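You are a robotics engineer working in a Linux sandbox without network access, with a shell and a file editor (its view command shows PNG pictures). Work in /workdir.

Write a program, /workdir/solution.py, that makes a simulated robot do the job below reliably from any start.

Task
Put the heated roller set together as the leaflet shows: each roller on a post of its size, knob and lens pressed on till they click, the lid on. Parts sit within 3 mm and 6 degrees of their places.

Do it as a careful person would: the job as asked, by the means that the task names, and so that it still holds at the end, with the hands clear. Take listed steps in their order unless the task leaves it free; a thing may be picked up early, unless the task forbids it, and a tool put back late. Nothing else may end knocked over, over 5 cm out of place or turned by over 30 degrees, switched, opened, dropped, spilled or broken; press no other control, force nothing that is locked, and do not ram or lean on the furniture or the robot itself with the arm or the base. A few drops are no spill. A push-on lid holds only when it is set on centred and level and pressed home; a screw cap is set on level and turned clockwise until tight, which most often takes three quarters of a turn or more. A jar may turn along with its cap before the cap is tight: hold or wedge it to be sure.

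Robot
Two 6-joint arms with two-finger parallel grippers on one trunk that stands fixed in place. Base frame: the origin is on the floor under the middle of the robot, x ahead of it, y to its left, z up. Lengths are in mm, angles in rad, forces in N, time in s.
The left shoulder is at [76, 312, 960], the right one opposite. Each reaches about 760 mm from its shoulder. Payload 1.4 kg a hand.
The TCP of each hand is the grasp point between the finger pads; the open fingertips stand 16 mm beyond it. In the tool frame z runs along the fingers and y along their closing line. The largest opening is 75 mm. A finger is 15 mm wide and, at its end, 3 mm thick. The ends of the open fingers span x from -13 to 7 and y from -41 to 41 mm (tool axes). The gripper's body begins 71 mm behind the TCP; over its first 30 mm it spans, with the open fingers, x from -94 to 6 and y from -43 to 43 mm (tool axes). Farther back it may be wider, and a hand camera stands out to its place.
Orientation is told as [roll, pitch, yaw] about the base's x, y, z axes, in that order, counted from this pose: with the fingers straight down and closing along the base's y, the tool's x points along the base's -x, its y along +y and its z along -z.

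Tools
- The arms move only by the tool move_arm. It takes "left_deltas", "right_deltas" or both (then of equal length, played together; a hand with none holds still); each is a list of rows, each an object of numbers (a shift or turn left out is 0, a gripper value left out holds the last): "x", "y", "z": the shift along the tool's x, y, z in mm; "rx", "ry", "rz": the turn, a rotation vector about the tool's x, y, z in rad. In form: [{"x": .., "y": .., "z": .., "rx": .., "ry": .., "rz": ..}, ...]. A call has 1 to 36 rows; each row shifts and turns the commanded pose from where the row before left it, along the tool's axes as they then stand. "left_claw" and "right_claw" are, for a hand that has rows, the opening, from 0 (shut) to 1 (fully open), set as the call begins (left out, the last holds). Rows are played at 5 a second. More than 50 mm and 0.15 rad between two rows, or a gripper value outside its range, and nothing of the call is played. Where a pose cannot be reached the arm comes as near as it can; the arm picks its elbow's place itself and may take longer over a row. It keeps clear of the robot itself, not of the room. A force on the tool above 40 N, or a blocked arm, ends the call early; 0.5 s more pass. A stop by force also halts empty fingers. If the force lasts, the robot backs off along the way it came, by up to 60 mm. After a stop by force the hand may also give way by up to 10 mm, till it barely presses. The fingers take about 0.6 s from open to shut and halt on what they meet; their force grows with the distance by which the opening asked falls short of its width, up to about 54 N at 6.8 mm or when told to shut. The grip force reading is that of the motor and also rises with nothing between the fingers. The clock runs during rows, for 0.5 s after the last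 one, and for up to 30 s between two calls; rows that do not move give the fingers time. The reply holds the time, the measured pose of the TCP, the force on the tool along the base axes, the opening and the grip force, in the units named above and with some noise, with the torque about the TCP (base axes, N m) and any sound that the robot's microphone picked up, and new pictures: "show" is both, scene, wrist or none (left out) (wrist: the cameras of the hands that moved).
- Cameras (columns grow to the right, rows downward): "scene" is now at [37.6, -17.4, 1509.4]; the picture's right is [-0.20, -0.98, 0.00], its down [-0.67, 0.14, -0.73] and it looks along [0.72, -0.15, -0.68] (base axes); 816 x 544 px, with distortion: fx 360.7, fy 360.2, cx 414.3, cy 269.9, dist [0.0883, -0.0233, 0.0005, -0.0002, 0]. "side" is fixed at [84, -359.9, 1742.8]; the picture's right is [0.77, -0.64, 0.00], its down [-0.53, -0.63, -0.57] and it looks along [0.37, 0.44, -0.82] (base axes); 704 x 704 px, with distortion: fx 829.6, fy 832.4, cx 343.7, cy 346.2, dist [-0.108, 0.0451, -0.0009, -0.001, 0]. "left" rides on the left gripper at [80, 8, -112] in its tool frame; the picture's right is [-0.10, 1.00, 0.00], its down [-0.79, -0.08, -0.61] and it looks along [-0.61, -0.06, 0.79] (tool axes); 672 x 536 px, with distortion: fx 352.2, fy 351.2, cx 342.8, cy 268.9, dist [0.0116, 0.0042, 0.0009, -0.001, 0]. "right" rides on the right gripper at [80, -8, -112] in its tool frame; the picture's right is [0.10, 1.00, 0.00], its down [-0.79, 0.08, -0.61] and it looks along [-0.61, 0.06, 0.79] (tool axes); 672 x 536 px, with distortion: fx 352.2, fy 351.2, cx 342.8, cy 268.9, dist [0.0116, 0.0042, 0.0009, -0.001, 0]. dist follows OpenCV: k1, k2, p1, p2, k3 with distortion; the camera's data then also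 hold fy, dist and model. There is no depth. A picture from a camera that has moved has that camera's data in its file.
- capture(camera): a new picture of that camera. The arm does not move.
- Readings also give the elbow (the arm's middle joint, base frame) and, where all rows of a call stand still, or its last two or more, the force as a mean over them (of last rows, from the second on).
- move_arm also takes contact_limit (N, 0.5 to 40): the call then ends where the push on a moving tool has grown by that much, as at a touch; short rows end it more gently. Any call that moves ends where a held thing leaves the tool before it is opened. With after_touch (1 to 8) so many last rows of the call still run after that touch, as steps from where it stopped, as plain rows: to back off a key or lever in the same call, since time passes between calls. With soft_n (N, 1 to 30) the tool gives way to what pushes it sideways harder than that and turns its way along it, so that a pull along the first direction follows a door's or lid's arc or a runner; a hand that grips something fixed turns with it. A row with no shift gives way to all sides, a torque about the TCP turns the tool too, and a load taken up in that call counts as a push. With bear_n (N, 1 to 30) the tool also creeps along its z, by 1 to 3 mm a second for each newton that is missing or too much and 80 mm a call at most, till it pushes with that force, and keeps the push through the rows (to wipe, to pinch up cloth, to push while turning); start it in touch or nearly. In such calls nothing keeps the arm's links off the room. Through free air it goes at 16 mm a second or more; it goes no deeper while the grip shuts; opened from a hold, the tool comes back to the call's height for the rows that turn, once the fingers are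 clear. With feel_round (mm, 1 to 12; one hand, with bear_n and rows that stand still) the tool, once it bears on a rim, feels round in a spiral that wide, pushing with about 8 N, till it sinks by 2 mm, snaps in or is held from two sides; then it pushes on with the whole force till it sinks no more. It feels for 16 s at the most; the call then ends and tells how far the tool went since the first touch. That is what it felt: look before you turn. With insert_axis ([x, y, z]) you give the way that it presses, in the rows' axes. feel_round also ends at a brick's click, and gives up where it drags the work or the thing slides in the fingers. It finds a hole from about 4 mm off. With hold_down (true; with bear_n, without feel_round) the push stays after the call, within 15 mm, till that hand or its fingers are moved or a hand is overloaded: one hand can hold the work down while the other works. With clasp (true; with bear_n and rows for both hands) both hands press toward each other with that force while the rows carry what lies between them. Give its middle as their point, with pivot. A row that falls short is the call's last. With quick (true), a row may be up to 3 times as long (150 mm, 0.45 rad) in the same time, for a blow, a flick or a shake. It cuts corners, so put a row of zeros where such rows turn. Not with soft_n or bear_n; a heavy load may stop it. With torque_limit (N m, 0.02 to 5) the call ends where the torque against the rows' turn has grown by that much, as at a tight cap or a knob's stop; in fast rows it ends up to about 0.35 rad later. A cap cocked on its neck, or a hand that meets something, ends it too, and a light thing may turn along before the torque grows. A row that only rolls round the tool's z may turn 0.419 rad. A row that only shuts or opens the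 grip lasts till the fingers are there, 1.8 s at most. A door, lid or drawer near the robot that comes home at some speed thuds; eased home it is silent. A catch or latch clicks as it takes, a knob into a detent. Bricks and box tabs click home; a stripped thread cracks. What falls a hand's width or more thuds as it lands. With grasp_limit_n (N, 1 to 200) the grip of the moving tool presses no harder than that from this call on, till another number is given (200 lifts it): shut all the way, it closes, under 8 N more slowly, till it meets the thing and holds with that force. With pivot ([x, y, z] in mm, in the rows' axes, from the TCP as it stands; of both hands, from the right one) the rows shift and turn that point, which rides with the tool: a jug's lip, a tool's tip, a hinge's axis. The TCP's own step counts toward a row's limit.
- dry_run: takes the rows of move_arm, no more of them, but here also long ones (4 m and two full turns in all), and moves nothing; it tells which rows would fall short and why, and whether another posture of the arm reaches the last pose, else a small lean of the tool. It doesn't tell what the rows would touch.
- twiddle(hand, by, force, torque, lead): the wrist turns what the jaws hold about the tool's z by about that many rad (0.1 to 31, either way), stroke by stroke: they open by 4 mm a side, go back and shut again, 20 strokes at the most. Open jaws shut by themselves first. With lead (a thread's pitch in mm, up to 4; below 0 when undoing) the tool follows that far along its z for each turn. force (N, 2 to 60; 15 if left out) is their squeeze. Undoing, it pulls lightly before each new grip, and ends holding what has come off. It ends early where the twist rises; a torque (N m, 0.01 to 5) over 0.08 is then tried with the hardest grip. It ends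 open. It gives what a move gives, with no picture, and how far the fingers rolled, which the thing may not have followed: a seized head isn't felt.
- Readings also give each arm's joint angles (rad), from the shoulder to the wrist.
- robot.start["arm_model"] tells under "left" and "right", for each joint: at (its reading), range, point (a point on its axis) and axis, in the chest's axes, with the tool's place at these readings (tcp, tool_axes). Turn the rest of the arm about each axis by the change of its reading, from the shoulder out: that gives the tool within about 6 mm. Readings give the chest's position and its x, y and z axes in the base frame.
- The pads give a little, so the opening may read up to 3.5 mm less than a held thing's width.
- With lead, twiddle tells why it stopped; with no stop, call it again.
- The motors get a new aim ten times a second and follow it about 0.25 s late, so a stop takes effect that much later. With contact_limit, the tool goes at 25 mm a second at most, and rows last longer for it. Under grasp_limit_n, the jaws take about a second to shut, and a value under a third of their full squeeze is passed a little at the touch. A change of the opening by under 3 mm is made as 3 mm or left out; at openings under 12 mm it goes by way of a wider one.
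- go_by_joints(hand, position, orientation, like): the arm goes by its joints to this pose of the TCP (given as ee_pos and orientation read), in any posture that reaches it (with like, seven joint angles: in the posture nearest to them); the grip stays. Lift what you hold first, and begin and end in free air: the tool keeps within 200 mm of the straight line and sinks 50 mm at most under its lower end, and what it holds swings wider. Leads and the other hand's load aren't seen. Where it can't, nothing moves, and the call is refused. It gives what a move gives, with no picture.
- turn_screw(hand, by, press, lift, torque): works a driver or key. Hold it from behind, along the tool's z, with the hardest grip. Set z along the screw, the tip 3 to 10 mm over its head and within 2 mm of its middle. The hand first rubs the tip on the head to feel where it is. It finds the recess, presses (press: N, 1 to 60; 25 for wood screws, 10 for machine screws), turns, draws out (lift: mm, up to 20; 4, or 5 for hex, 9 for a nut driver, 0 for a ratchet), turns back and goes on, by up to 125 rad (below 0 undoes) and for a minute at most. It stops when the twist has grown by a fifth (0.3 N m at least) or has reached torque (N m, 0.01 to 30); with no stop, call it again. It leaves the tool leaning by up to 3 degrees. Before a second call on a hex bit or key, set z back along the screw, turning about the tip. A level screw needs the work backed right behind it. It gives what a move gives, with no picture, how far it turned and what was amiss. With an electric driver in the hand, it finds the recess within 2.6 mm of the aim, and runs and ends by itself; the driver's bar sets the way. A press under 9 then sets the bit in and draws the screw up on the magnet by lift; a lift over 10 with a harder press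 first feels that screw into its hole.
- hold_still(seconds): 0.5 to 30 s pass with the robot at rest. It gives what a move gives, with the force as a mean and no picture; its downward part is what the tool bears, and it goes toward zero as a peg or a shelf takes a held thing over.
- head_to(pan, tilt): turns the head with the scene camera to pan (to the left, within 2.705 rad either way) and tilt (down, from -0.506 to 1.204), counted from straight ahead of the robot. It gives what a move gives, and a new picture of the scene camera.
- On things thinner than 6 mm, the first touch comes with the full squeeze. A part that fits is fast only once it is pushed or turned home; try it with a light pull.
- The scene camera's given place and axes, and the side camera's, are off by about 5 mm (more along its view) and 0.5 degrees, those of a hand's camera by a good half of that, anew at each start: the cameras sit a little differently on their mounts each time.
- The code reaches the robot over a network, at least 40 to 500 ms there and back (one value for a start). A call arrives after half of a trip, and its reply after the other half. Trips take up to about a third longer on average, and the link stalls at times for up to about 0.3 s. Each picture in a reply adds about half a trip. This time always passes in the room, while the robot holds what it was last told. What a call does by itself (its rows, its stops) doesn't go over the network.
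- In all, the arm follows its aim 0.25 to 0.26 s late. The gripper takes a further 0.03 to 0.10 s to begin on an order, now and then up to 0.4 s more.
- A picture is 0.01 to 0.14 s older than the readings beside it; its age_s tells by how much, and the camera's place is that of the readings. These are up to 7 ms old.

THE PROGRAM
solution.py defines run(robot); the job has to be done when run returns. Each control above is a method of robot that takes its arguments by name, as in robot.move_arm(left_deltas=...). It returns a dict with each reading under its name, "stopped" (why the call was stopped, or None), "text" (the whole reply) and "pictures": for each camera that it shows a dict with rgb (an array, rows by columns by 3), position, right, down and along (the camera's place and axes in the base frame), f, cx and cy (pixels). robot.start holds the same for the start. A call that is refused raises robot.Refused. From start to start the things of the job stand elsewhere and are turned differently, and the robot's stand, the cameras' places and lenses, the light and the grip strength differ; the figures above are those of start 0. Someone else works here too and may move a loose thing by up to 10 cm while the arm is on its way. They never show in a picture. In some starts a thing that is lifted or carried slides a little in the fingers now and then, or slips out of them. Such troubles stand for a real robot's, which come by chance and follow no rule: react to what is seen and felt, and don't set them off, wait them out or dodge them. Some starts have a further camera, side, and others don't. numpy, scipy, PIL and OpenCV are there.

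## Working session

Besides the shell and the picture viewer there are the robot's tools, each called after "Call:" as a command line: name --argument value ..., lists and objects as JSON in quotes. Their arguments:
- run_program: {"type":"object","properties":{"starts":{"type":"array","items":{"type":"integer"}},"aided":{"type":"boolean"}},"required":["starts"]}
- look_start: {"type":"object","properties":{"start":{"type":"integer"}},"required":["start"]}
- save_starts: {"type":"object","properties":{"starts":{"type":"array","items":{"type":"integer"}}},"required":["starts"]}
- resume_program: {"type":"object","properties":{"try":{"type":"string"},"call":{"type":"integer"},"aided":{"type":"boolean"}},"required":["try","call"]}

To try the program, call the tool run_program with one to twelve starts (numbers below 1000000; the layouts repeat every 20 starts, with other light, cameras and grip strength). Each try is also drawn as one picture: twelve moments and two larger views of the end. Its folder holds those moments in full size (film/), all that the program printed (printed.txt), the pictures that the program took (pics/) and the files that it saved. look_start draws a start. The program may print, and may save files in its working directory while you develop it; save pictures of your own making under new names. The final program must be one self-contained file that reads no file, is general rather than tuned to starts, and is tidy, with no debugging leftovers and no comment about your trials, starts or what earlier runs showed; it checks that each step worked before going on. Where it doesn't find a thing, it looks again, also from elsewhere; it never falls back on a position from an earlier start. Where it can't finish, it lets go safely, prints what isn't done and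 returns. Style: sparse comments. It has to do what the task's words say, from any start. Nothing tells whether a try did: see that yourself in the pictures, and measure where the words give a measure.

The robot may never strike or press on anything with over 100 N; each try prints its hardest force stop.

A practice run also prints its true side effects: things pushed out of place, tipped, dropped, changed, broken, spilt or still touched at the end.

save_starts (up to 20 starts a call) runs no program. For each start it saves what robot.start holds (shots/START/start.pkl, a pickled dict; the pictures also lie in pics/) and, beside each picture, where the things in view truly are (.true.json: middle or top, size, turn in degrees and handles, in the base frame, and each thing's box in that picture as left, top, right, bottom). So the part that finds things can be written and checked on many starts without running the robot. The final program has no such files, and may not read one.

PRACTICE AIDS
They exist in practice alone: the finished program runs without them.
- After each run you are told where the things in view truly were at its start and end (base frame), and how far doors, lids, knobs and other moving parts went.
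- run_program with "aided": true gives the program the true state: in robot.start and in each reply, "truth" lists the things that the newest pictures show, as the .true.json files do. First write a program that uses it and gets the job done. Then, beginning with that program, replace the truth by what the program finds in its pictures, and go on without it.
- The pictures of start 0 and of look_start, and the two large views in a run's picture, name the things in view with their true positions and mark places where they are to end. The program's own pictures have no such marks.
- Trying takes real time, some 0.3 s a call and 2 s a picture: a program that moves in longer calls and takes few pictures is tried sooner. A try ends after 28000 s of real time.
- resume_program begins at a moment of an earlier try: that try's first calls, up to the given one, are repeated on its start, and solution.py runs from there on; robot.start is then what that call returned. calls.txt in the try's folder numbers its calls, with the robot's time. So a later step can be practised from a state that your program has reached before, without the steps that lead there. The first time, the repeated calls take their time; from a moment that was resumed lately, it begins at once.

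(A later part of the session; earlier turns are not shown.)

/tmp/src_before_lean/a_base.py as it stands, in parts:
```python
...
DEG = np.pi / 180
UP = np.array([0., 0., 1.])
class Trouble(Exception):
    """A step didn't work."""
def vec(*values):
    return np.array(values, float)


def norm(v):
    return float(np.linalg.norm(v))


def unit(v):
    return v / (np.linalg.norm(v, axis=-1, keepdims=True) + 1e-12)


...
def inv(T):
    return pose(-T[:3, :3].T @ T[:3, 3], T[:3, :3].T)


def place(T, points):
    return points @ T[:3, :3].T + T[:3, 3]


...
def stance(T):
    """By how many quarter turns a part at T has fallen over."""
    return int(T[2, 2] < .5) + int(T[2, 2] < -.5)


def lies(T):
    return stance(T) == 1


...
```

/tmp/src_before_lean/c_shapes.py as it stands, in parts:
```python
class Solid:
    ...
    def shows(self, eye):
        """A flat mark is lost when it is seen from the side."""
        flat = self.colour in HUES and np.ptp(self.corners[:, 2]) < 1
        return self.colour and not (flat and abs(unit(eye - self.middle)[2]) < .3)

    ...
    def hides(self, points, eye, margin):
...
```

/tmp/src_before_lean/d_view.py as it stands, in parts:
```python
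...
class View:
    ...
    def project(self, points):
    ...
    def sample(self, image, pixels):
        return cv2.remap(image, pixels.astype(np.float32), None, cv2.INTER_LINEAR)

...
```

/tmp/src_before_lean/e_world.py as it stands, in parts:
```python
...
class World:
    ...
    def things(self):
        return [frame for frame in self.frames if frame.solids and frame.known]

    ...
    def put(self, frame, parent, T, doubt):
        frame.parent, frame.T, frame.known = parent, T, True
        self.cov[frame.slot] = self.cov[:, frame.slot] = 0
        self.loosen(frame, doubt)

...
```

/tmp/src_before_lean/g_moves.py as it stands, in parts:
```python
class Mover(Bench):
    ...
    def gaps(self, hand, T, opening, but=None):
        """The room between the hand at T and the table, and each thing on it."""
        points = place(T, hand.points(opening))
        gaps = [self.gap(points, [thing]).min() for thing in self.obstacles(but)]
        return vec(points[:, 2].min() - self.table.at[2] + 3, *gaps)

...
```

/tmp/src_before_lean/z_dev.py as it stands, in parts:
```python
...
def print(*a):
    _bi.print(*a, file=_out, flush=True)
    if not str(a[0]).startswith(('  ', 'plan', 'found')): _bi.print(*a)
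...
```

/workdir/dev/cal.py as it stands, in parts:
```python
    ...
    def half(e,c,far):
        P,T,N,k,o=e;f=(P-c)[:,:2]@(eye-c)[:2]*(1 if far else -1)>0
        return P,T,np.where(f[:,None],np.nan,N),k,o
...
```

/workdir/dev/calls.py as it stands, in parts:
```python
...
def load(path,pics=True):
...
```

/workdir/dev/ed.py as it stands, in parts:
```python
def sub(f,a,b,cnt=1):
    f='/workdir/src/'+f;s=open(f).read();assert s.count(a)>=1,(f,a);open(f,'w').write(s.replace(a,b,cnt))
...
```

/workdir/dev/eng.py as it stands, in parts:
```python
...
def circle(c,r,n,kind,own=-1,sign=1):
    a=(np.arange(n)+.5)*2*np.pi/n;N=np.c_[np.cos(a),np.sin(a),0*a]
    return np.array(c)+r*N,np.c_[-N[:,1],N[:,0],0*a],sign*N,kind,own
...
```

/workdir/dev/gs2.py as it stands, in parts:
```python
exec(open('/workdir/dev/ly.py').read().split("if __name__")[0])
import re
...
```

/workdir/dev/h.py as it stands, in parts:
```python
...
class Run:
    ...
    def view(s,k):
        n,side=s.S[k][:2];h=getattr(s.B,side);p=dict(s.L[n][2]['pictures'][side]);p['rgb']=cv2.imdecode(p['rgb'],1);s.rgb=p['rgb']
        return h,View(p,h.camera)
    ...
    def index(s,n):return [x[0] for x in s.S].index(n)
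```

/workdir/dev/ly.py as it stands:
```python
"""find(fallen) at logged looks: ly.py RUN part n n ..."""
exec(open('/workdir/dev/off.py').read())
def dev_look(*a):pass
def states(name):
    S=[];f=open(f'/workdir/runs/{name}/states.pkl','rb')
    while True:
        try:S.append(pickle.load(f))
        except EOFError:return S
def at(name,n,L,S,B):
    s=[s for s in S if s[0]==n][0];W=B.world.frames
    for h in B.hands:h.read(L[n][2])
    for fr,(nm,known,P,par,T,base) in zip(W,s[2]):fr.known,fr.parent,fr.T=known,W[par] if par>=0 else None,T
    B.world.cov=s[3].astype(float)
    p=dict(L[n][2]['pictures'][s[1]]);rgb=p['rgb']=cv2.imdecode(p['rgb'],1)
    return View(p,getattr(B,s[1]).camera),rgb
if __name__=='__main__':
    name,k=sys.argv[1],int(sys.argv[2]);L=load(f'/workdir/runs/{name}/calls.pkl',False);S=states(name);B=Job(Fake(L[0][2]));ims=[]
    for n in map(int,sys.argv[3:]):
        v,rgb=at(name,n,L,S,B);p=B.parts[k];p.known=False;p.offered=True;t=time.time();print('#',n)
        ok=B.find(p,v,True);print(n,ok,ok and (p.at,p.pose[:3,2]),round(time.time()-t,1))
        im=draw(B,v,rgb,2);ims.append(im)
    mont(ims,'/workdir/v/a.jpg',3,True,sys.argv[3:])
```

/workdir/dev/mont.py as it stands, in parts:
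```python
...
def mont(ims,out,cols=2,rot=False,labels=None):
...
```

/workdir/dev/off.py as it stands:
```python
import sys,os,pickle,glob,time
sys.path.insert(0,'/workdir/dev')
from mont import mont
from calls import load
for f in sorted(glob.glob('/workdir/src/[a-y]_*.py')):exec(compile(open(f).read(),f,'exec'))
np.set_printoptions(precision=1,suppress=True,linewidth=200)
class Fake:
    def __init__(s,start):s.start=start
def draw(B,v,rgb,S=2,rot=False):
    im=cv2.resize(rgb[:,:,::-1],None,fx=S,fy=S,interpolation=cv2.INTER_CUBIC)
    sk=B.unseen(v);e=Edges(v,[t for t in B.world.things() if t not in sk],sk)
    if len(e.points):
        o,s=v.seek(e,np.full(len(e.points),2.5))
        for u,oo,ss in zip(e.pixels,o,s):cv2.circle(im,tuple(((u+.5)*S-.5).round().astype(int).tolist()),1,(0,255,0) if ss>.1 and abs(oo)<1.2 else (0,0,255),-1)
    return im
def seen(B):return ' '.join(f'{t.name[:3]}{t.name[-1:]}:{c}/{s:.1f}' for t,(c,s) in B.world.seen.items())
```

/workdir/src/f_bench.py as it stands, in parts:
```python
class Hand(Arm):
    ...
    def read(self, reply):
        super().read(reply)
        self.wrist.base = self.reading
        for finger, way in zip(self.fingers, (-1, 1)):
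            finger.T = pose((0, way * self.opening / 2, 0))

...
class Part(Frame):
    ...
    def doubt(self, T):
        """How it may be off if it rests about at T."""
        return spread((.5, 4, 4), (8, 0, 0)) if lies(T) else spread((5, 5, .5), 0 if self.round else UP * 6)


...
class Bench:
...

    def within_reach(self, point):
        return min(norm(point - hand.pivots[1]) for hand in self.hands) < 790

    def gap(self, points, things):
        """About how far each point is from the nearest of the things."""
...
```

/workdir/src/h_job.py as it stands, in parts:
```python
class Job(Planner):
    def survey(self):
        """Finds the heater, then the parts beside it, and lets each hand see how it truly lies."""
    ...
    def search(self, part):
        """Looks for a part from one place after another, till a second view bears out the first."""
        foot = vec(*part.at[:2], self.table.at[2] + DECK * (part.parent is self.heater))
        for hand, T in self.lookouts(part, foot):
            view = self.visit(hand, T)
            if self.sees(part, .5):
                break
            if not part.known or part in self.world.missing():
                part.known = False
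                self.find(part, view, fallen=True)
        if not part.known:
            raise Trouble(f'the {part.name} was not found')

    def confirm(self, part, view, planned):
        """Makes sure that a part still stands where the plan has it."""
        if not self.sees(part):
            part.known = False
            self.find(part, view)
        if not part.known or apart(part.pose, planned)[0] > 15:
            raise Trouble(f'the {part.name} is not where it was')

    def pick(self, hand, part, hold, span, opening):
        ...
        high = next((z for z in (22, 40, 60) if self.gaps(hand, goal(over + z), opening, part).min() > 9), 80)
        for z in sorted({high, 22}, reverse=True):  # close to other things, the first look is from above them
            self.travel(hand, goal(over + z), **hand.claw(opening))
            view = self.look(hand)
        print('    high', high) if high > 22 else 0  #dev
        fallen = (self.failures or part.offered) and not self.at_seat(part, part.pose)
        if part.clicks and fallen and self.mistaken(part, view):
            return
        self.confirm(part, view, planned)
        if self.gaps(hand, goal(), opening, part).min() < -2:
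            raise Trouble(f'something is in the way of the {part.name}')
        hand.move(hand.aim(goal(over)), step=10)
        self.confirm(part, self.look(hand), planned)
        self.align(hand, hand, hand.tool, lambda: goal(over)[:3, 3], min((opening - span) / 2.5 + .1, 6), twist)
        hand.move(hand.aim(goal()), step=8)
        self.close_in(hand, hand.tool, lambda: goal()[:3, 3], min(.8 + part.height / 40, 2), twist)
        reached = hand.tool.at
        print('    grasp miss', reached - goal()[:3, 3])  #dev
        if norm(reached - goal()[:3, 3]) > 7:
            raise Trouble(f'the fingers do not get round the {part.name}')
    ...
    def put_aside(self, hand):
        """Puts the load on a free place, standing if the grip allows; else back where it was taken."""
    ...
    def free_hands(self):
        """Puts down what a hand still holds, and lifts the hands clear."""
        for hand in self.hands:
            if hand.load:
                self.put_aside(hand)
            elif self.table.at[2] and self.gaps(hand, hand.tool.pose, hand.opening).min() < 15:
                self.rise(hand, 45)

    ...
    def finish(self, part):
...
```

```bash
cd /workdir; cat > /tmp/e8.py <<'E'
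exec(open('dev/ed.py').read())
sub('f_bench.py','''    def within_reach(self, point):''','''    def upended(self, part, view):
        """A roller on its head shows its dark bore in place of its cap mark. Sets it right if it was misjudged."""
        top = place(part.pose, UP * part.height / 2) + UP * part.height / 2
        side = top + part.half[0] * unit((view.camera.at - top) * (1, 1, 0)) - 12 * UP
        end, body = view.sample(cv2.blur(view.image, (5, 5)), view.project(vec([top, side])))[0].max(1)
        print('    end', round(end / body, 2), stance(part.pose))  #dev
        wrong = (end < .8 * body) != (stance(part.pose) == 2)
        if wrong:
            self.world.put(part, part.parent, part.T @ part.flip, part.doubt(part.T))
        return wrong

    def within_reach(self, point):''')
sub('h_job.py','''        self.confirm(part, view, planned)
        if self.gaps(''','''        self.confirm(part, view, planned)
        if 'roller' in part.name and fallen and not lies(planned) and self.upended(part, view):
            return
        if self.gaps(''')
E
python3 /tmp/e8.py; cat > dev/flip.py <<'E'


_finish, _FLIPPED, _upended = Job.finish, set(), Job.upended
def _flipping(self, part):
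    if 'roller' in part.name and part.name not in _FLIPPED:
        _FLIPPED.add(part.name)
        print('FLIP', part.name)
        self.world.put(part, part.parent, part.T @ part.flip, part.doubt(part.T))
    try: _finish(self, part)
    except Trouble as t:
        print('GAVE UP', t)
        self.free_hands()
Job.finish = _flipping
def _only(self):
    self.survey()
    for name, seat in [(part.name, part.seat) for part in self.parts[:6]]:
        part = min((part for part in self.parts if part.name == name and not part.done), key=self.crowding)
        part.seat = seat
        self.finish(part)
Job.assemble = _only
E
dev/final.sh; dev/mk.sh dev/flip.py
```

```text
 1714 10627 85365 solution.py
1324e99339d68635fba7288280ab20f2  solution.py
```

Call:
run_program --starts '[204,8,1,13]'

```text
start 204: the program ran to its end; ended at 3113 s after 1543 calls; force stops 0; side effects: none; picture: runs/041_start204/film.png
truly, at the start (base frame, mm): large roller middle [503.0, 257.0, 779.0], turned 180.0 degrees; large roller middle [503.0, 187.0, 779.0], turned 180.0 degrees; medium roller middle [503.0, 119.0, 779.0], turned 180.0 degrees; medium roller middle [503.0, 55.0, 779.0], turned 180.0 degrees; small roller middle [503.0, -45.0, 779.0], turned 180.0 degrees; small roller middle [503.0, -103.0, 779.0], turned 180.0 degrees; pin cup middle [503.0, -197.0, 774.0], turned 180.0 degrees; roller lid middle [661.0, -110.0, 793.0], turned -90.0 degrees; heat knob middle [553.0, -140.0, 757.0], turned 180.0 degrees; lamp lens middle [563.0, -200.0, 758.0], turned 180.0 degrees; green work board middle [575.0, 25.0, 744.0], turned -90.0 degrees; roller heater middle [638.0, 160.0, 791.0], turned -90.0 degrees
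truly, at the end (base frame, mm): large roller middle [685.0, 227.0, 815.0], turned -17.0 degrees; large roller middle [626.0, 228.0, 815.0], turned -173.0 degrees; medium roller middle [686.0, 177.0, 815.0], turned 166.0 degrees; medium roller middle [626.0, 177.0, 815.0], turned 32.0 degrees; small roller middle [506.0, 260.0, 779.0], turned 148.0 degrees; small roller middle [504.0, -103.0, 779.0], turned 180.0 degrees; pin cup middle [503.0, -197.0, 774.0], turned 180.0 degrees; roller lid middle [662.0, -110.0, 793.0], turned -90.0 degrees; heat knob middle [554.0, -140.0, 757.0], turned 180.0 degrees; lamp lens middle [563.0, -200.0, 758.0], turned 180.0 degrees; hair towel middle [576.0, 576.0, 763.0], its own corners [[556.0, 567.0, 745.0], [682.0, 479.0, 748.0], [667.0, 660.0, 745.0], [465.0, 712.0, 745.0]], 33% lying open
FLIP large roller
Trying again: the large roller has slipped out.
FLIP medium roller
Trying again: the medium roller does not go in.
Trying again: the medium roller has slipped out.
FLIP small roller
Trying again: the small roller does not go in.
Trying again: the small roller does not go in.
Trying again: the small roller does not go in.
Trying again: the small roller does not go in.
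Trying again: the small roller does not go in.
Trying again: the small roller does not go in.
Trying again: the small roller does not go in.
Trying again: the small roller does not go in.
Trying again: the small roller does not go in.
GAVE UP the small roller does not go in
Trying again: the small roller does not go in.
Trying again: the small roller does not go in.
Trying again: the small roller does not go in.
Trying again: the small roller does not go in.
Trying again: the small roller does not go in.
Trying again: the small roller does not go in.
Trying again: the small roller does not go in.
Trying again: the right arm was held up.
Trying again: the small roller does not go in.
GAVE UP the small roller does not go in
Not done: small roller, small roller, pin cup, lens, knob, lid.
calls 1543 clock 3112.9 real 4454 cpu 545

start 8: the program ran to its end; ended at 3263 s after 1689 calls; force stops 0; side effects: none; picture: runs/041_start8/film.png
truly, at the start (base frame, mm): large roller middle [503.0, 257.0, 779.0], turned 180.0 degrees; large roller middle [503.0, 187.0, 779.0], turned 180.0 degrees; medium roller middle [503.0, 119.0, 779.0], turned 180.0 degrees; medium roller middle [503.0, 55.0, 779.0], turned 180.0 degrees; small roller middle [503.0, -45.0, 779.0], turned 180.0 degrees; small roller middle [503.0, -103.0, 779.0], turned 180.0 degrees; pin cup middle [503.0, -197.0, 774.0], turned 180.0 degrees; roller lid middle [661.0, -110.0, 793.0], turned -90.0 degrees; heat knob middle [553.0, -140.0, 757.0], turned 180.0 degrees; lamp lens middle [563.0, -200.0, 758.0], turned 180.0 degrees; hair towel middle [576.0, 576.0, 763.0], its own corners [[556.0, 567.0, 745.0], [682.0, 479.0, 748.0], [667.0, 660.0, 745.0], [465.0, 712.0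, 745.0]], 33% lying open
truly, at the end (base frame, mm): large roller middle [686.0, 227.0, 815.0], turned -174.0 degrees; large roller middle [626.0, 228.0, 815.0], turned -173.0 degrees; medium roller middle [686.0, 177.0, 815.0], turned -169.0 degrees; medium roller middle [626.0, 177.0, 815.0], turned -154.0 degrees; small roller middle [500.0, 264.0, 779.0], turned 126.0 degrees; small roller middle [504.0, -103.0, 779.0], turned 180.0 degrees; pin cup middle [503.0, -197.0, 774.0], turned 180.0 degrees; roller lid middle [662.0, -110.0, 793.0], turned -90.0 degrees; heat knob middle [554.0, -140.0, 757.0], turned 180.0 degrees; lamp lens middle [563.0, -200.0, 758.0], turned 180.0 degrees; hair towel middle [576.0, 576.0, 763.0], its own corners [[556.0, 567.0, 745.0], [682.0, 479.0, 748.0], [667.0, 660.0, 745.0], [465.0, 712.0, 745.0]], 33% lying open
FLIP large roller
Trying again: the large roller does not go in.
FLIP medium roller
Trying again: the medium roller does not go in.
FLIP small roller
Trying again: the small roller does not go in.
Trying again: the small roller does not go in.
Trying again: the small roller does not go in.
Trying again: the small roller does not go in.
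Trying again: the small roller does not go in.
Trying again: the small roller does not go in.
Trying again: the small roller does not go in.
Trying again: the small roller does not go in.
Trying again: the small roller does not go in.
GAVE UP the small roller does not go in
Trying again: the small roller does not go in.
Trying again: the small roller does not go in.
Trying again: the small roller does not go in.
Trying again: the small roller does not go in.
Trying again: the small roller does not go in.
Trying again: the small roller does not go in.
Trying again: the small roller does not go in.
Trying again: the small roller does not go in.
Trying again: the small roller does not go in.
GAVE UP the small roller does not go in
Not done: small roller, small roller, pin cup, lens, knob, lid.
calls 1689 clock 3263.2 real 4789 cpu 479

start 1: the program ran to its end; ended at 1798 s after 854 calls; force stops 0; side effects: none; picture: runs/041_start1/film.png
truly, at the start (base frame, mm): large roller middle [503.0, 257.0, 779.0], turned 180.0 degrees; large roller middle [503.0, 187.0, 779.0], turned 180.0 degrees; medium roller middle [503.0, 119.0, 779.0], turned 180.0 degrees; medium roller middle [503.0, 55.0, 779.0], turned 180.0 degrees; small roller middle [503.0, -45.0, 779.0], turned 180.0 degrees; small roller middle [503.0, -103.0, 779.0], turned 180.0 degrees; pin cup middle [503.0, -197.0, 774.0], turned 180.0 degrees; roller lid middle [661.0, -110.0, 793.0], turned -90.0 degrees; heat knob middle [553.0, -140.0, 757.0], turned 180.0 degrees; lamp lens middle [563.0, -200.0, 758.0], turned 180.0 degrees; green work board middle [575.0, 25.0, 744.0], turned -90.0 degrees; roller heater middle [638.0, 160.0, 791.0], turned -90.0 degrees
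truly, at the end (base frame, mm): large roller middle [684.0, 227.0, 815.0], turned -174.0 degrees; large roller middle [625.0, 227.0, 815.0], turned -174.0 degrees; medium roller middle [685.0, 177.0, 815.0], turned -124.0 degrees; medium roller middle [625.0, 178.0, 815.0], turned -153.0 degrees; small roller middle [493.0, 194.0, 761.0], turned 1.0 degrees; small roller middle [625.0, 133.0, 815.0], turned -144.0 degrees; pin cup middle [503.0, -197.0, 774.0], turned 180.0 degrees; roller lid middle [661.0, -110.0, 793.0], turned -90.0 degrees; heat knob middle [553.0, -140.0, 757.0], turned 180.0 degrees; lamp lens middle [563.0, -200.0, 758.0], turned 180.0 degrees
FLIP large roller
Trying again: the large roller does not go in.
FLIP medium roller
Trying again: the medium roller has slipped out.
FLIP small roller
Trying again: the small roller does not go in.
Trying again: the small roller does not go in.
Trying again: the small roller does not go in.
Trying again: the small roller does not go in.
Trying again: the small roller does not go in.
Trying again: the small roller does not go in.
Trying again: the small roller does not go in.
Trying again: the small roller does not go in.
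Trying again: the small roller has slipped out.
GAVE UP the small roller has slipped out
Not done: small roller, pin cup, lens, knob, lid.
calls 854 clock 1798.2 real 2680 cpu 429

start 13: the program ran to its end; ended at 3535 s after 1709 calls; force stops 0; side effects: none; picture: runs/041_start13/film.png
truly, at the start (base frame, mm): large roller middle [503.0, 257.0, 779.0], turned 180.0 degrees; large roller middle [503.0, 187.0, 779.0], turned 180.0 degrees; medium roller middle [503.0, 119.0, 779.0], turned 180.0 degrees; medium roller middle [503.0, 55.0, 779.0], turned 180.0 degrees; small roller middle [503.0, -45.0, 779.0], turned 180.0 degrees; small roller middle [503.0, -103.0, 779.0], turned 180.0 degrees; pin cup middle [503.0, -197.0, 774.0], turned 180.0 degrees; roller lid middle [661.0, -110.0, 793.0], turned -90.0 degrees; heat knob middle [553.0, -140.0, 757.0], turned 180.0 degrees; lamp lens middle [563.0, -200.0, 758.0], turned 180.0 degrees; hair towel middle [576.0, 576.0, 763.0], its own corners [[556.0, 567.0, 745.0], [682.0, 479.0, 748.0], [667.0, 660.0, 745.0], [465.0, 712.0, 745.0]], 33% lying open
truly, at the end (base frame, mm): large roller middle [686.0, 227.0, 815.0], turned -151.0 degrees; large roller middle [625.0, 227.0, 815.0], turned -172.0 degrees; medium roller middle [686.0, 177.0, 815.0], turned -171.0 degrees; medium roller middle [626.0, 177.0, 815.0], turned -153.0 degrees; small roller middle [510.0, 25.0, 779.0], turned 101.0 degrees; small roller middle [504.0, -103.0, 779.0], turned 180.0 degrees; pin cup middle [504.0, -197.0, 774.0], turned 180.0 degrees; roller lid middle [662.0, -110.0, 793.0], turned -90.0 degrees; heat knob middle [554.0, -140.0, 757.0], turned 180.0 degrees; lamp lens middle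 [564.0, -200.0, 758.0], turned 180.0 degrees; hair towel middle [576.0, 576.0, 763.0], its own corners [[556.0, 567.0, 745.0], [682.0, 479.0, 748.0], [667.0, 660.0, 745.0], [465.0, 712.0, 745.0]], 33% lying open
FLIP large roller
Trying again: the large roller does not go in.
Trying again: the large roller is not where it was.
FLIP medium roller
Trying again: the medium roller does not go in.
FLIP small roller
Trying again: the small roller does not go in.
Trying again: the small roller does not go in.
Trying again: the small roller does not go in.
Trying again: the small roller does not go in.
Trying again: the small roller does not go in.
Trying again: the small roller does not go in.
Trying again: the small roller does not go in.
Trying again: the small roller does not go in.
Trying again: the small roller does not go in.
GAVE UP the small roller does not go in
Trying again: the small roller does not go in.
Trying again: the small roller does not go in.
Trying again: the small roller does not go in.
Trying again: the small roller does not go in.
Trying again: the small roller does not go in.
Trying again: the small roller does not go in.
Trying again: the small roller does not go in.
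Trying again: the small roller does not go in.
Trying again: the small roller does not go in.
GAVE UP the small roller does not go in
Not done: small roller, small roller, pin cup, lens, knob, lid.
calls 1709 clock 3534.9 real 4887 cpu 564
```

```bash
cd /workdir; for s in 204 8 1 13; do echo == $s; grep -E "^FLIP|    end |^plan|Trying" runs/041_start$s/log.txt | sed 's/ (array.*/ ->T/; s/Trying again: the//' | cut -c1-70 | head -34 | tr '\n' '|' | sed 's/plan //g; s/ roller//g; s/  */ /g'; echo; done
```

```text
== 204
FLIP large|large left 19.5 [-130. -4.8 83. ] ->T| large has slipped out.|large left 11.1 [-75. 5.8 -82. ] ->T|large left 7.0 [60. 97.8 -6.2] False|large left 2.6 [ 32. -13.9 -6.8] False|FLIP medium|medium left 14.8 [-130. -22.2 68. ] ->T|medium left 7.3 [ 60. -113.3 -0.7] False| medium does not go in.|medium left 3.7 [52. -6.4 -0.7] False| end 0.64 0|medium left 15.0 [-130. -6.3 68. ] ->T| end 0.61 2|medium left 7.5 [ 52. -111.9 -0.7] False|medium left 2.9 [ 36. -29.1 -1.8] False| medium has slipped out.|medium left 12.2 [-75. -34. 68.] ->T|medium left 7.4 [ 60. -112.3 -1.9] False|FLIP small|small left 15.2 [-130. -38.5 -97. ] ->T|small left 6.9 [60. 83.1 -4.7] False| small does not go in.|small left 3.8 [52. -4.3 -4.7] False| end 0.95 0| small does not go in.|small left 5.0 [52. -4.2 -4.7] False| end 1.03 0| small does not go in.|small left 5.5 [60. -4.2 -4.8] False| end 0.78 0|small left 16.4 [-130. -4.2 68. ] ->T| end 0.92 2|small left 5.5 [60. -4.2 -4.8] False|
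== 8
FLIP large|large left 19.5 [-130. -7. 80.7] ->T|large left 12.4 [-75. 81.3 -84.3] ->T|large left 7.0 [60. 95.5 -8.1] False| large does not go in.|large left 3.5 [52. -6.1 -8.1] False| end 0.68 0|large left 16.8 [-120. -6.1 65.7] ->T| end 0.73 2|large left 9.2 [ 52. -114.1 -8.1] False|large left 2.7 [ 36. -16.1 -8.9] False|FLIP medium|medium left 14.8 [-130. -23.9 80.7] ->T|medium left 7.0 [ 60. -98.9 -2.5] False| medium does not go in.|medium left 3.9 [52. -6.4 -2.5] False| end 0.68 0|medium left 15.1 [-130. -6.4 -99.3] ->T| end 0.54 2|medium left 7.4 [52. 81.2 -2.4] False|medium left 3.0 [ 40. -30.4 -3.6] False|FLIP small|small left 15.2 [-130. -39.3 75. ] ->T|small left 7.1 [ 60. -104.7 -6.2] False| small does not go in.|small left 4.3 [52. -6.3 -6.2] False| end 0.97 0| small does not go in.|small left 5.5 [52. -6.8 -6.1] False| end 1.03 0| small does not go in.|small left 5.6 [60. -6. -6.1] False| end 0.99 0| small does not go in.|
== 1
FLIP large|large left 19.1 [-130. -3.8 69.6] ->T|large left 12.1 [-75. 69.4 -80.4] ->T|large left 7.0 [60. 99.5 -5.1] False| large does not go in.|large left 3.6 [48. -9.5 -5. ] False| end 0.65 0|large left 20.0 [-130. -39.6 84.6] ->T| end 0.67 2|large left 12.6 [-75. 84.3 -80.4] ->T|large left 7.2 [ 52. 100.1 -5. ] False|large left 2.7 [ 36. -12.6 -5.6] False|FLIP medium|medium left 14.8 [-130. -20.9 84.6] ->T| medium has slipped out.|medium left 7.0 [60. 78.3 0.5] False|medium left 3.0 [ 36. -27.8 -0.6] False|FLIP small|small left 15.1 [-130. -37.1 84.6] ->T|small left 7.0 [ 60. -95.7 -3.5] False| small does not go in.|small left 3.8 [52. -5.2 -3.5] False| end 1.0 0| small does not go in.|small left 5.0 [52. -5.3 -3.5] False| end 0.98 0| small does not go in.|small left 5.5 [60. -5.3 -3.5] False| end 0.8 0|small left 16.3 [-130.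 -5.3 84.6] ->T| end 1.06 2|small left 5.5 [60. -5.2 -3.5] False| end 0.89 0| small does not go in.|
== 13
FLIP large|large left 19.5 [-130. -7.2 80.7] ->T|large left 12.4 [-75. 82.2 -84.3] ->T|large left 7.0 [60. 95.9 -7.7] False| large does not go in.|large left 3.7 [48. -2.2 -7.7] False| large is not where it was.|large left 5.0 [48. -1.1 -7.6] False| end 0.7 0|large left 23.1 [-130. -41.1 80.7] ->T| end 0.75 2|large left 13.6 [-75. 80.7 -84.3] ->T|large left 8.2 [60. 95.7 -7.7] False|large left 2.7 [ 36. -16.2 -8.6] False|FLIP medium|medium left 14.8 [-130. -24.2 -99.3] ->T|medium left 7.0 [60. 80.3 -2.4] False| medium does not go in.|medium left 3.7 [48. -6.6 -2.5] False| end 0.59 0|medium left 15.0 [-130. -6.6 -99.3] ->T| end 0.52 2|medium left 7.2 [52. 80.3 -2.6] False|medium left 3.0 [ 36. -31.2 -3.9] False|FLIP small|small left 15.2 [-130. -40.1 -99.3] ->T|small left 7.0 [60. 82. -6.5] False| small does not go in.|small left 3.7 [ 52. -33.2 -6.4] False| end 1.22 0| small does not go in.|small left 4.9 [ 52. -33.9 -6.3] False| end 1.23 0| small does not go in.|
```

```bash
cd /workdir; cat > dev/tops.py <<'E'
exec(open('/workdir/dev/ly.py').read().split("if __name__")[0])
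rows=[]
for name in sys.argv[1:]:
    name=os.path.basename(name);L=load(f'/workdir/runs/{name}/calls.pkl',False);S=states(name);B=Job(Fake(L[0][2]))
    for s in S:
        n=s[0]
        if n>1100:break
        st=[(k,x) for k,x in enumerate(s[2]) if 'roller' in x[0] and x[1] and not lies(x[2]) and x[2][2,3]<(770 if x[2][2,2]>0 else 830)]
        if not st:continue
        W=B.world.frames;cam=s[2][W.index(getattr(B,s[1]).camera)][2]
        use=[]
        for k,x in st:
            top=place(x[2],UP*31.4)+UP*31.4;e=np.arcsin(unit(cam[:3,3]-top)[2])/DEG
            if e>24 and norm(cam[:3,3]-top)<380 and k not in s[4]:use.append((k,top,e))
        if not use:continue
        v,rgb=at(name,n,L,S,B)
        for k,top,e in use:
            p=W[k];to=unit((v.camera.at-top)*(1,1,0));side=top+p.half[0]*to-12*UP
            px=v.project(vec(top,side))
            if not v.shows(px,12).all():continue
            if any(sol.hides(place(inv(t.pose),vec(top,side)),place(inv(t.pose),v.camera.at),np.full(2,3.)).any() for t in B.world.things() if t is not p for sol in t.solids):continue
            a,b=v.sample(cv2.blur(v.image,(3,3)),px[None])[0].max(1)
            rows.append((name,n,k,p.name[:3],round(e),round(norm(v.camera.at-top)),round(float(a/b),2),stance(p.pose)))
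pickle.dump(rows,open('/tmp/tops.pkl','wb'))
for nm in ('lar','med','sma'):
    for lo,hi in ((24,33),(33,42),(42,90)):
        a=np.array([r[6] for r in rows if r[3]==nm and lo<=r[4]<hi]);print(nm,lo,len(a),np.histogram(a,[0,.3,.4,.5,.6,.7,.75,.8,.85,.9,.95,1,1.2,9])[0])
E
time python3 dev/tops.py runs/041_start204 runs/041_start13 runs/041_start1 2>&1 | tail -9; python3 - <<'E'
import pickle
R=pickle.load(open('/tmp/tops.pkl','rb'))
print([(r[0][9:],*r[1:3],*r[4:]) for r in R if .72<r[6]<.93][:40])
E
```

```text
lar 24 11 [0 0 0 0 1 0 0 0 0 0 0 3 7]
lar 33 11 [0 0 0 1 0 0 0 0 0 0 1 4 5]
lar 42 24 [ 0  0  0  0  0  0  0  0  0  0  0  1 23]
med 24 12 [0 0 0 0 0 0 0 0 0 1 2 4 5]
med 33 6 [0 0 0 0 0 0 0 0 0 0 0 4 2]
med 42 4 [0 0 0 0 0 0 0 0 0 0 0 0 4]
sma 24 16 [0 0 0 0 0 0 0 0 0 1 1 9 5]
sma 33 15 [0 0 0 0 0 0 2 2 3 2 2 1 3]
sma 42 14 [ 0  0  0  0  1  0  0  0  0  0  0  0 13]
[('204', 410, 20, 38, 245, 0.88, 0), ('204', 549, 20, 39, 244, 0.92, 0), ('204', 681, 20, 38, 246, 0.87, 0), ('204', 1064, 20, 38, 244, 0.91, 0), ('13', 506, 20, 38, 246, 0.87, 0), ('13', 887, 20, 39, 243, 0.84, 0), ('1', 431, 20, 40, 243, 0.83, 0), ('1', 563, 20, 39, 243, 0.79, 0), ('1', 690, 20, 39, 243, 0.78, 0), ('1', 837, 21, 25, 146, 0.92, 0)]
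real	0m15.274s
user	0m8.078s
sys	0m6.832s
```

```bash
cd /workdir; cat > /tmp/c.py <<'E'
exec(open('/workdir/dev/ly.py').read().split("if __name__")[0])
R=pickle.load(open('/tmp/tops.pkl','rb'));ims=[];lab=[]
for name in ('041_start204','041_start13','041_start1'):
    L=load(f'/workdir/runs/{name}/calls.pkl',False);S=states(name);B=Job(Fake(L[0][2]))
    rs=[r for r in R if r[0]==name and r[3]=='sma']
    rs=sorted(rs,key=lambda r:r[6]);rs=rs[:5]+rs[-3:]
    for r in rs:
        v,rgb=at(name,r[1],L,S,B);p=B.world.frames[r[2]];top=place(p.pose,UP*31.4)+UP*31.4
        c=v.project(top).round().astype(int);im=np.pad(rgb[:,:,::-1],((40,40),(40,40),(0,0)))[c[1]+10:c[1]+80,c[0]+10:c[0]+70]
        im=cv2.resize(im,None,fx=4,fy=4,interpolation=cv2.INTER_CUBIC);cv2.circle(im,(122,122),2,(0,0,255),-1);ims.append(im);lab.append(f'{r[1]} e{r[4]} {r[6]}')
mont(ims,'/workdir/v/a.jpg',8,True,lab)
E
python3 /tmp/c.py
```

```text
(no output)
```

View /workdir/v/a.jpg

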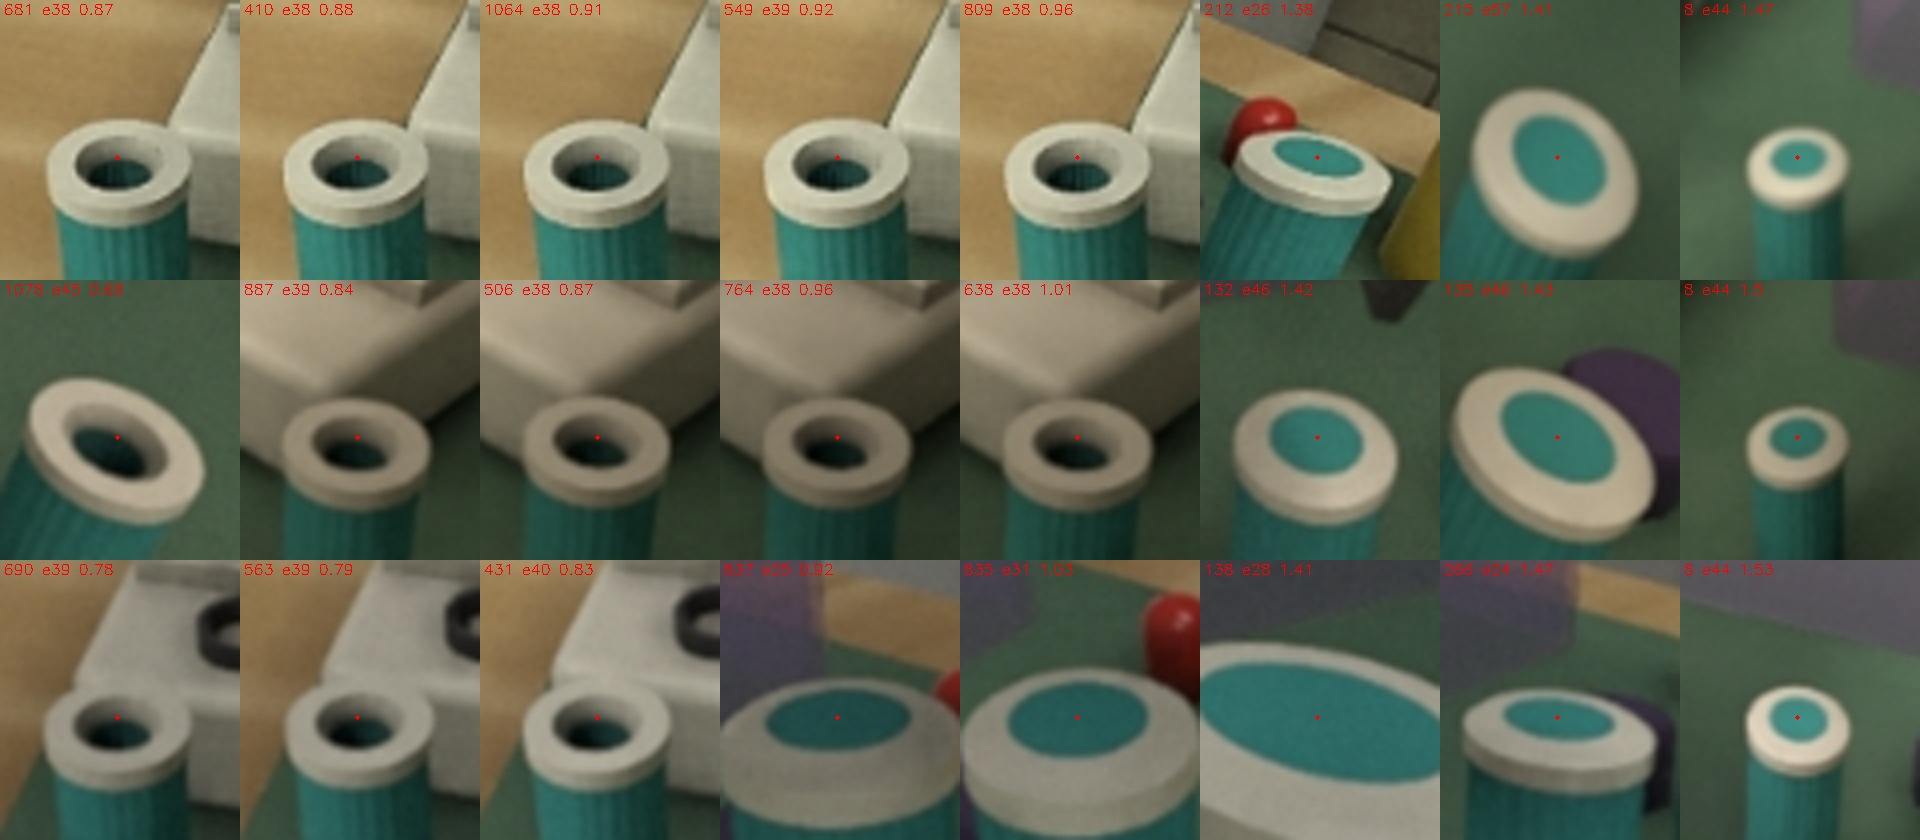

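```bash
cd /workdir; sed -i 's/a,b=v.sample(cv2.blur(v.image,(3,3)),px\[None\])\[0\].max(1)/a,b=np.ptp(v.sample(cv2.blur(v.image,(3,3)),px[None])[0],axis=1)/; s/if e>24 and/if e>5 and/; s/((24,33),(33,42),(42,90))/((5,10),(10,15),(15,24),(24,33),(33,90))/; s/\[0,.3,.4,.5,.6,.7,.75,.8,.85,.9,.95,1,1.2,9\]/[0,.1,.2,.3,.4,.5,.6,.7,.8,.9,1,1.2,9]/' dev/tops.py; python3 dev/tops.py runs/041_start* runs/039_start10[5-7] runs/039_start148 2>&1 | tail -15; python3 - <<'E'
import pickle
R=pickle.load(open('/tmp/tops.pkl','rb'))
print([(r[0][9:],*r[1:]) for r in R if .5<r[6]<.85 and r[4]>=10][:40])
E
```

```text
lar 5 5 [0 0 0 0 1 1 0 1 0 0 2 0]
lar 10 12 [1 0 0 0 0 0 0 2 0 0 1 8]
lar 15 35 [3 1 2 1 1 4 2 3 2 4 4 8]
lar 24 21 [0 1 1 0 0 0 0 0 0 3 9 7]
lar 33 48 [ 0  0  0  0  0  1  0  0  0  0 10 37]
med 5 3 [0 0 0 0 0 0 0 0 0 0 3 0]
med 10 39 [ 3  1  0  0  3  0  0  1  2  1 15 13]
med 15 63 [ 4  4  0  0  1  4  0  0  3  3 30 14]
med 24 28 [ 0  0  0  0  0  0  0  0  0  7 13  8]
med 33 16 [0 0 0 0 0 0 0 0 0 0 7 9]
sma 5 58 [ 2  4  2  1  0  6  6  8 16  9  3  1]
sma 10 109 [57  0  0  3  1  0  2  1  2  4 24 15]
sma 15 93 [45  0  0  0  0  0  0  2  1  2  7 36]
sma 24 28 [11  0  0  0  0  0  0  0  1  2  7  7]
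sma 33 42 [ 3 13  1  0  0  0  0  0  0  0  1 24]
[('1', 13, 16, 'lar', 15, 141, 0.78, 2), ('1', 201, 17, 'lar', 15, 135, 0.51, 0), ('1', 271, 18, 'med', 15, 135, 0.57, 0), ('1', 288, 20, 'sma', 14, 144, 0.69, 2), ('13', 135, 17, 'lar', 39, 269, 0.55, 0), ('13', 203, 16, 'lar', 16, 135, 0.6, 0), ('13', 370, 20, 'sma', 16, 141, 0.78, 2), ('204', 13, 16, 'lar', 14, 140, 0.78, 2), ('204', 68, 17, 'lar', 20, 134, 0.6, 0), ('204', 85, 18, 'med', 15, 140, 0.82, 2), ('204', 209, 19, 'med', 15, 134, 0.52, 0), ('204', 263, 20, 'sma', 14, 139, 0.71, 2), ('8', 13, 16, 'lar', 15, 140, 0.82, 2), ('8', 177, 17, 'lar', 15, 136, 0.52, 0), ('8', 335, 20, 'sma', 15, 141, 0.77, 2), ('105', 13, 17, 'lar', 16, 143, 0.76, 0), ('105', 39, 16, 'lar', 18, 142, 0.76, 0), ('105', 82, 18, 'med', 15, 136, 0.54, 0), ('105', 103, 20, 'sma', 12, 144, 0.64, 0), ('106', 49, 17, 'lar', 16, 133, 0.53, 0), ('106', 107, 21, 'sma', 14, 138, 0.81, 0), ('107', 38, 16, 'lar', 20, 132, 0.57, 0), ('107', 95, 20, 'sma', 16, 143, 0.8, 0), ('148', 13, 17, 'lar', 12, 145, 0.74, 0), ('148', 57, 18, 'med', 12, 147, 0.75, 0)]
```

```bash
cd /workdir; cat > /tmp/e9.py <<'E'
exec(open('dev/ed.py').read())
s=open('src/f_bench.py').read();a=s.index('    def upended(');b=s.index('    def within_reach(')
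open('src/f_bench.py','w').write(s[:a]+'''    def upended(self, part, view):
        """A roller on its head shows its bore in place of its coloured cap mark, if the view is steep and free."""
        top = place(part.pose, UP * part.height)
        back = unit(view.camera.at - top)
        side = top + part.half[0] * unit(back * (1, 1, 0)) - 12 * UP
        end, body = np.ptp(view.sample(cv2.blur(view.image, (3, 3)), view.project(vec([top, side])))[0], axis=1)
        others = [thing for thing in self.world.things() if thing is not part]
        print('    end', round(end / body, 2), round(back[2], 2), self.gap(np.linspace(top, view.camera.at, 60), others).min())  #dev
        return end < .7 * body and back[2] > .4 and self.gap(np.linspace(top, view.camera.at, 60), others).min() > 1

'''+s[b:])
sub('h_job.py','''        if 'roller' in part.name and fallen and not lies(planned) and self.upended(part, view):
            return
''','')
sub('h_job.py','''            raise Trouble(f'the {part.name} was not found')

''','''            raise Trouble(f'the {part.name} was not found')
        if 'roller' in part.name and not stance(part.pose) and self.upended(part, view):
            self.world.put(part, part.parent, part.T @ part.flip, part.doubt(part.T))

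''')
E
python3 /tmp/e9.py; cat > dev/flip.py <<'E'


_finish, _FLIPPED, _fit_in, _TODO = Job.finish, set(), Job.fit_in, set()
def _flipping(self, part):
    if 'roller' in part.name and part.name not in _FLIPPED:
        _FLIPPED.add(part.name); _TODO.add(part)
        print('FLIP', part.name)
        self.world.put(part, part.parent, part.T @ part.flip, part.doubt(part.T))
    _finish(self, part)
Job.finish = _flipping
def _not_yet(self, hand, part, azimuth):
    if part in _TODO:
        _TODO.discard(part)
        self.put_aside(hand)
        part.known = False
        raise Trouble('STAGED')
    if len(self.failures) > 3: raise RuntimeError('enough')
    _fit_in(self, hand, part, azimuth)
Job.fit_in = _not_yet
def _only(self):
    self.survey()
    for name, seat in [(part.name, part.seat) for part in self.parts[:5]]:
        part = min((part for part in self.parts if part.name == name and not part.done), key=self.crowding)
        part.seat = seat
        self.finish(part)
Job.assemble = _only
E
dev/final.sh; dev/mk.sh dev/flip.py; cat > /tmp/t.py <<'E'
exec(open('/workdir/dev/ly.py').read().split("if __name__")[0])
R=pickle.load(open('/tmp/tops.pkl','rb'))
name='041_start13';L=load(f'/workdir/runs/{name}/calls.pkl',False);S=states(name);B=Job(Fake(L[0][2]))
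for r in [r for r in R if r[0]==name and r[4]>24 and r[7]==0][::2]:
    v,rgb=at(name,r[1],L,S,B);print(r[1:],B.upended(B.world.frames[r[2]],v))
E
python3 /tmp/t.py | paste - - | cut -c1-120
```

```text
 1713 10634 85440 solution.py
bd11a432bdfd5645158f0ea3e3d5892b  solution.py
    end 1.5 0.69 17.32506277290497	(8, 20, 'sma', 44, 378, 1.5, 0) False
    end 1.79 0.79 34.846668322516805	(19, 16, 'lar', 52, 140, 1.79, 0) False
    end 1.33 0.85 38.752435409837844	(27, 16, 'lar', 58, 134, 1.33, 0) False
    end 1.46 0.55 32.4787194262351	(32, 16, 'lar', 33, 85, 1.46, 0) False
    end 1.35 0.86 34.35559738184475	(44, 16, 'lar', 60, 182, 1.35, 0) False
    end 0.19 0.42 28.137824543882743	(130, 17, 'lar', 25, 149, 0.15, 0) True
    end 1.34 0.76 13.800141202690725	(132, 19, 'med', 49, 223, 1.34, 0) False
    end 1.37 0.65 15.490326047985377	(132, 21, 'sma', 41, 260, 1.37, 0) False
    end 0.55 0.63 22.110625669273873	(135, 17, 'lar', 39, 269, 0.55, 0) True
    end 1.25 0.72 11.599015547158615	(135, 19, 'med', 46, 237, 1.25, 0) False
    end 1.41 0.72 27.087549074138792	(135, 21, 'sma', 46, 237, 1.41, 0) False
    end 1.81 0.84 39.00837779348929	(156, 16, 'lar', 57, 158, 1.81, 0) False
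    end 1.2 0.81 39.86610721893804	(160, 16, 'lar', 54, 116, 1.2, 0) False
    end 1.78 0.48 5.921137192018136	(172, 16, 'lar', 29, 192, 1.78, 0) False
    end 1.48 0.86 31.778003690385816	(177, 16, 'lar', 59, 162, 1.48, 0) False
    end 1.33 0.49 19.496135951777923	(198, 18, 'med', 29, 189, 1.34, 0) False
    end 1.12 0.59 25.837148325853832	(341, 19, 'med', 36, 158, 1.12, 0) False
    end 0.95 0.48 23.057838654155432	(343, 19, 'med', 28, 148, 0.95, 0) False
    end 1.33 0.73 30.24456545068191	(506, 21, 'sma', 47, 209, 1.33, 0) False
    end 1.36 0.73 29.042612030873087	(638, 21, 'sma', 47, 205, 1.36, 0) False
    end 1.37 0.73 29.37452911248556	(764, 21, 'sma', 47, 206, 1.37, 0) False
    end 1.36 0.74 29.577544969555902	(887, 21, 'sma', 48, 207, 1.36, 0) False
    end 0.02 0.49 22.801341778593383	(1076, 20, 'sma', 29, 151, 0.03, 0) True
```

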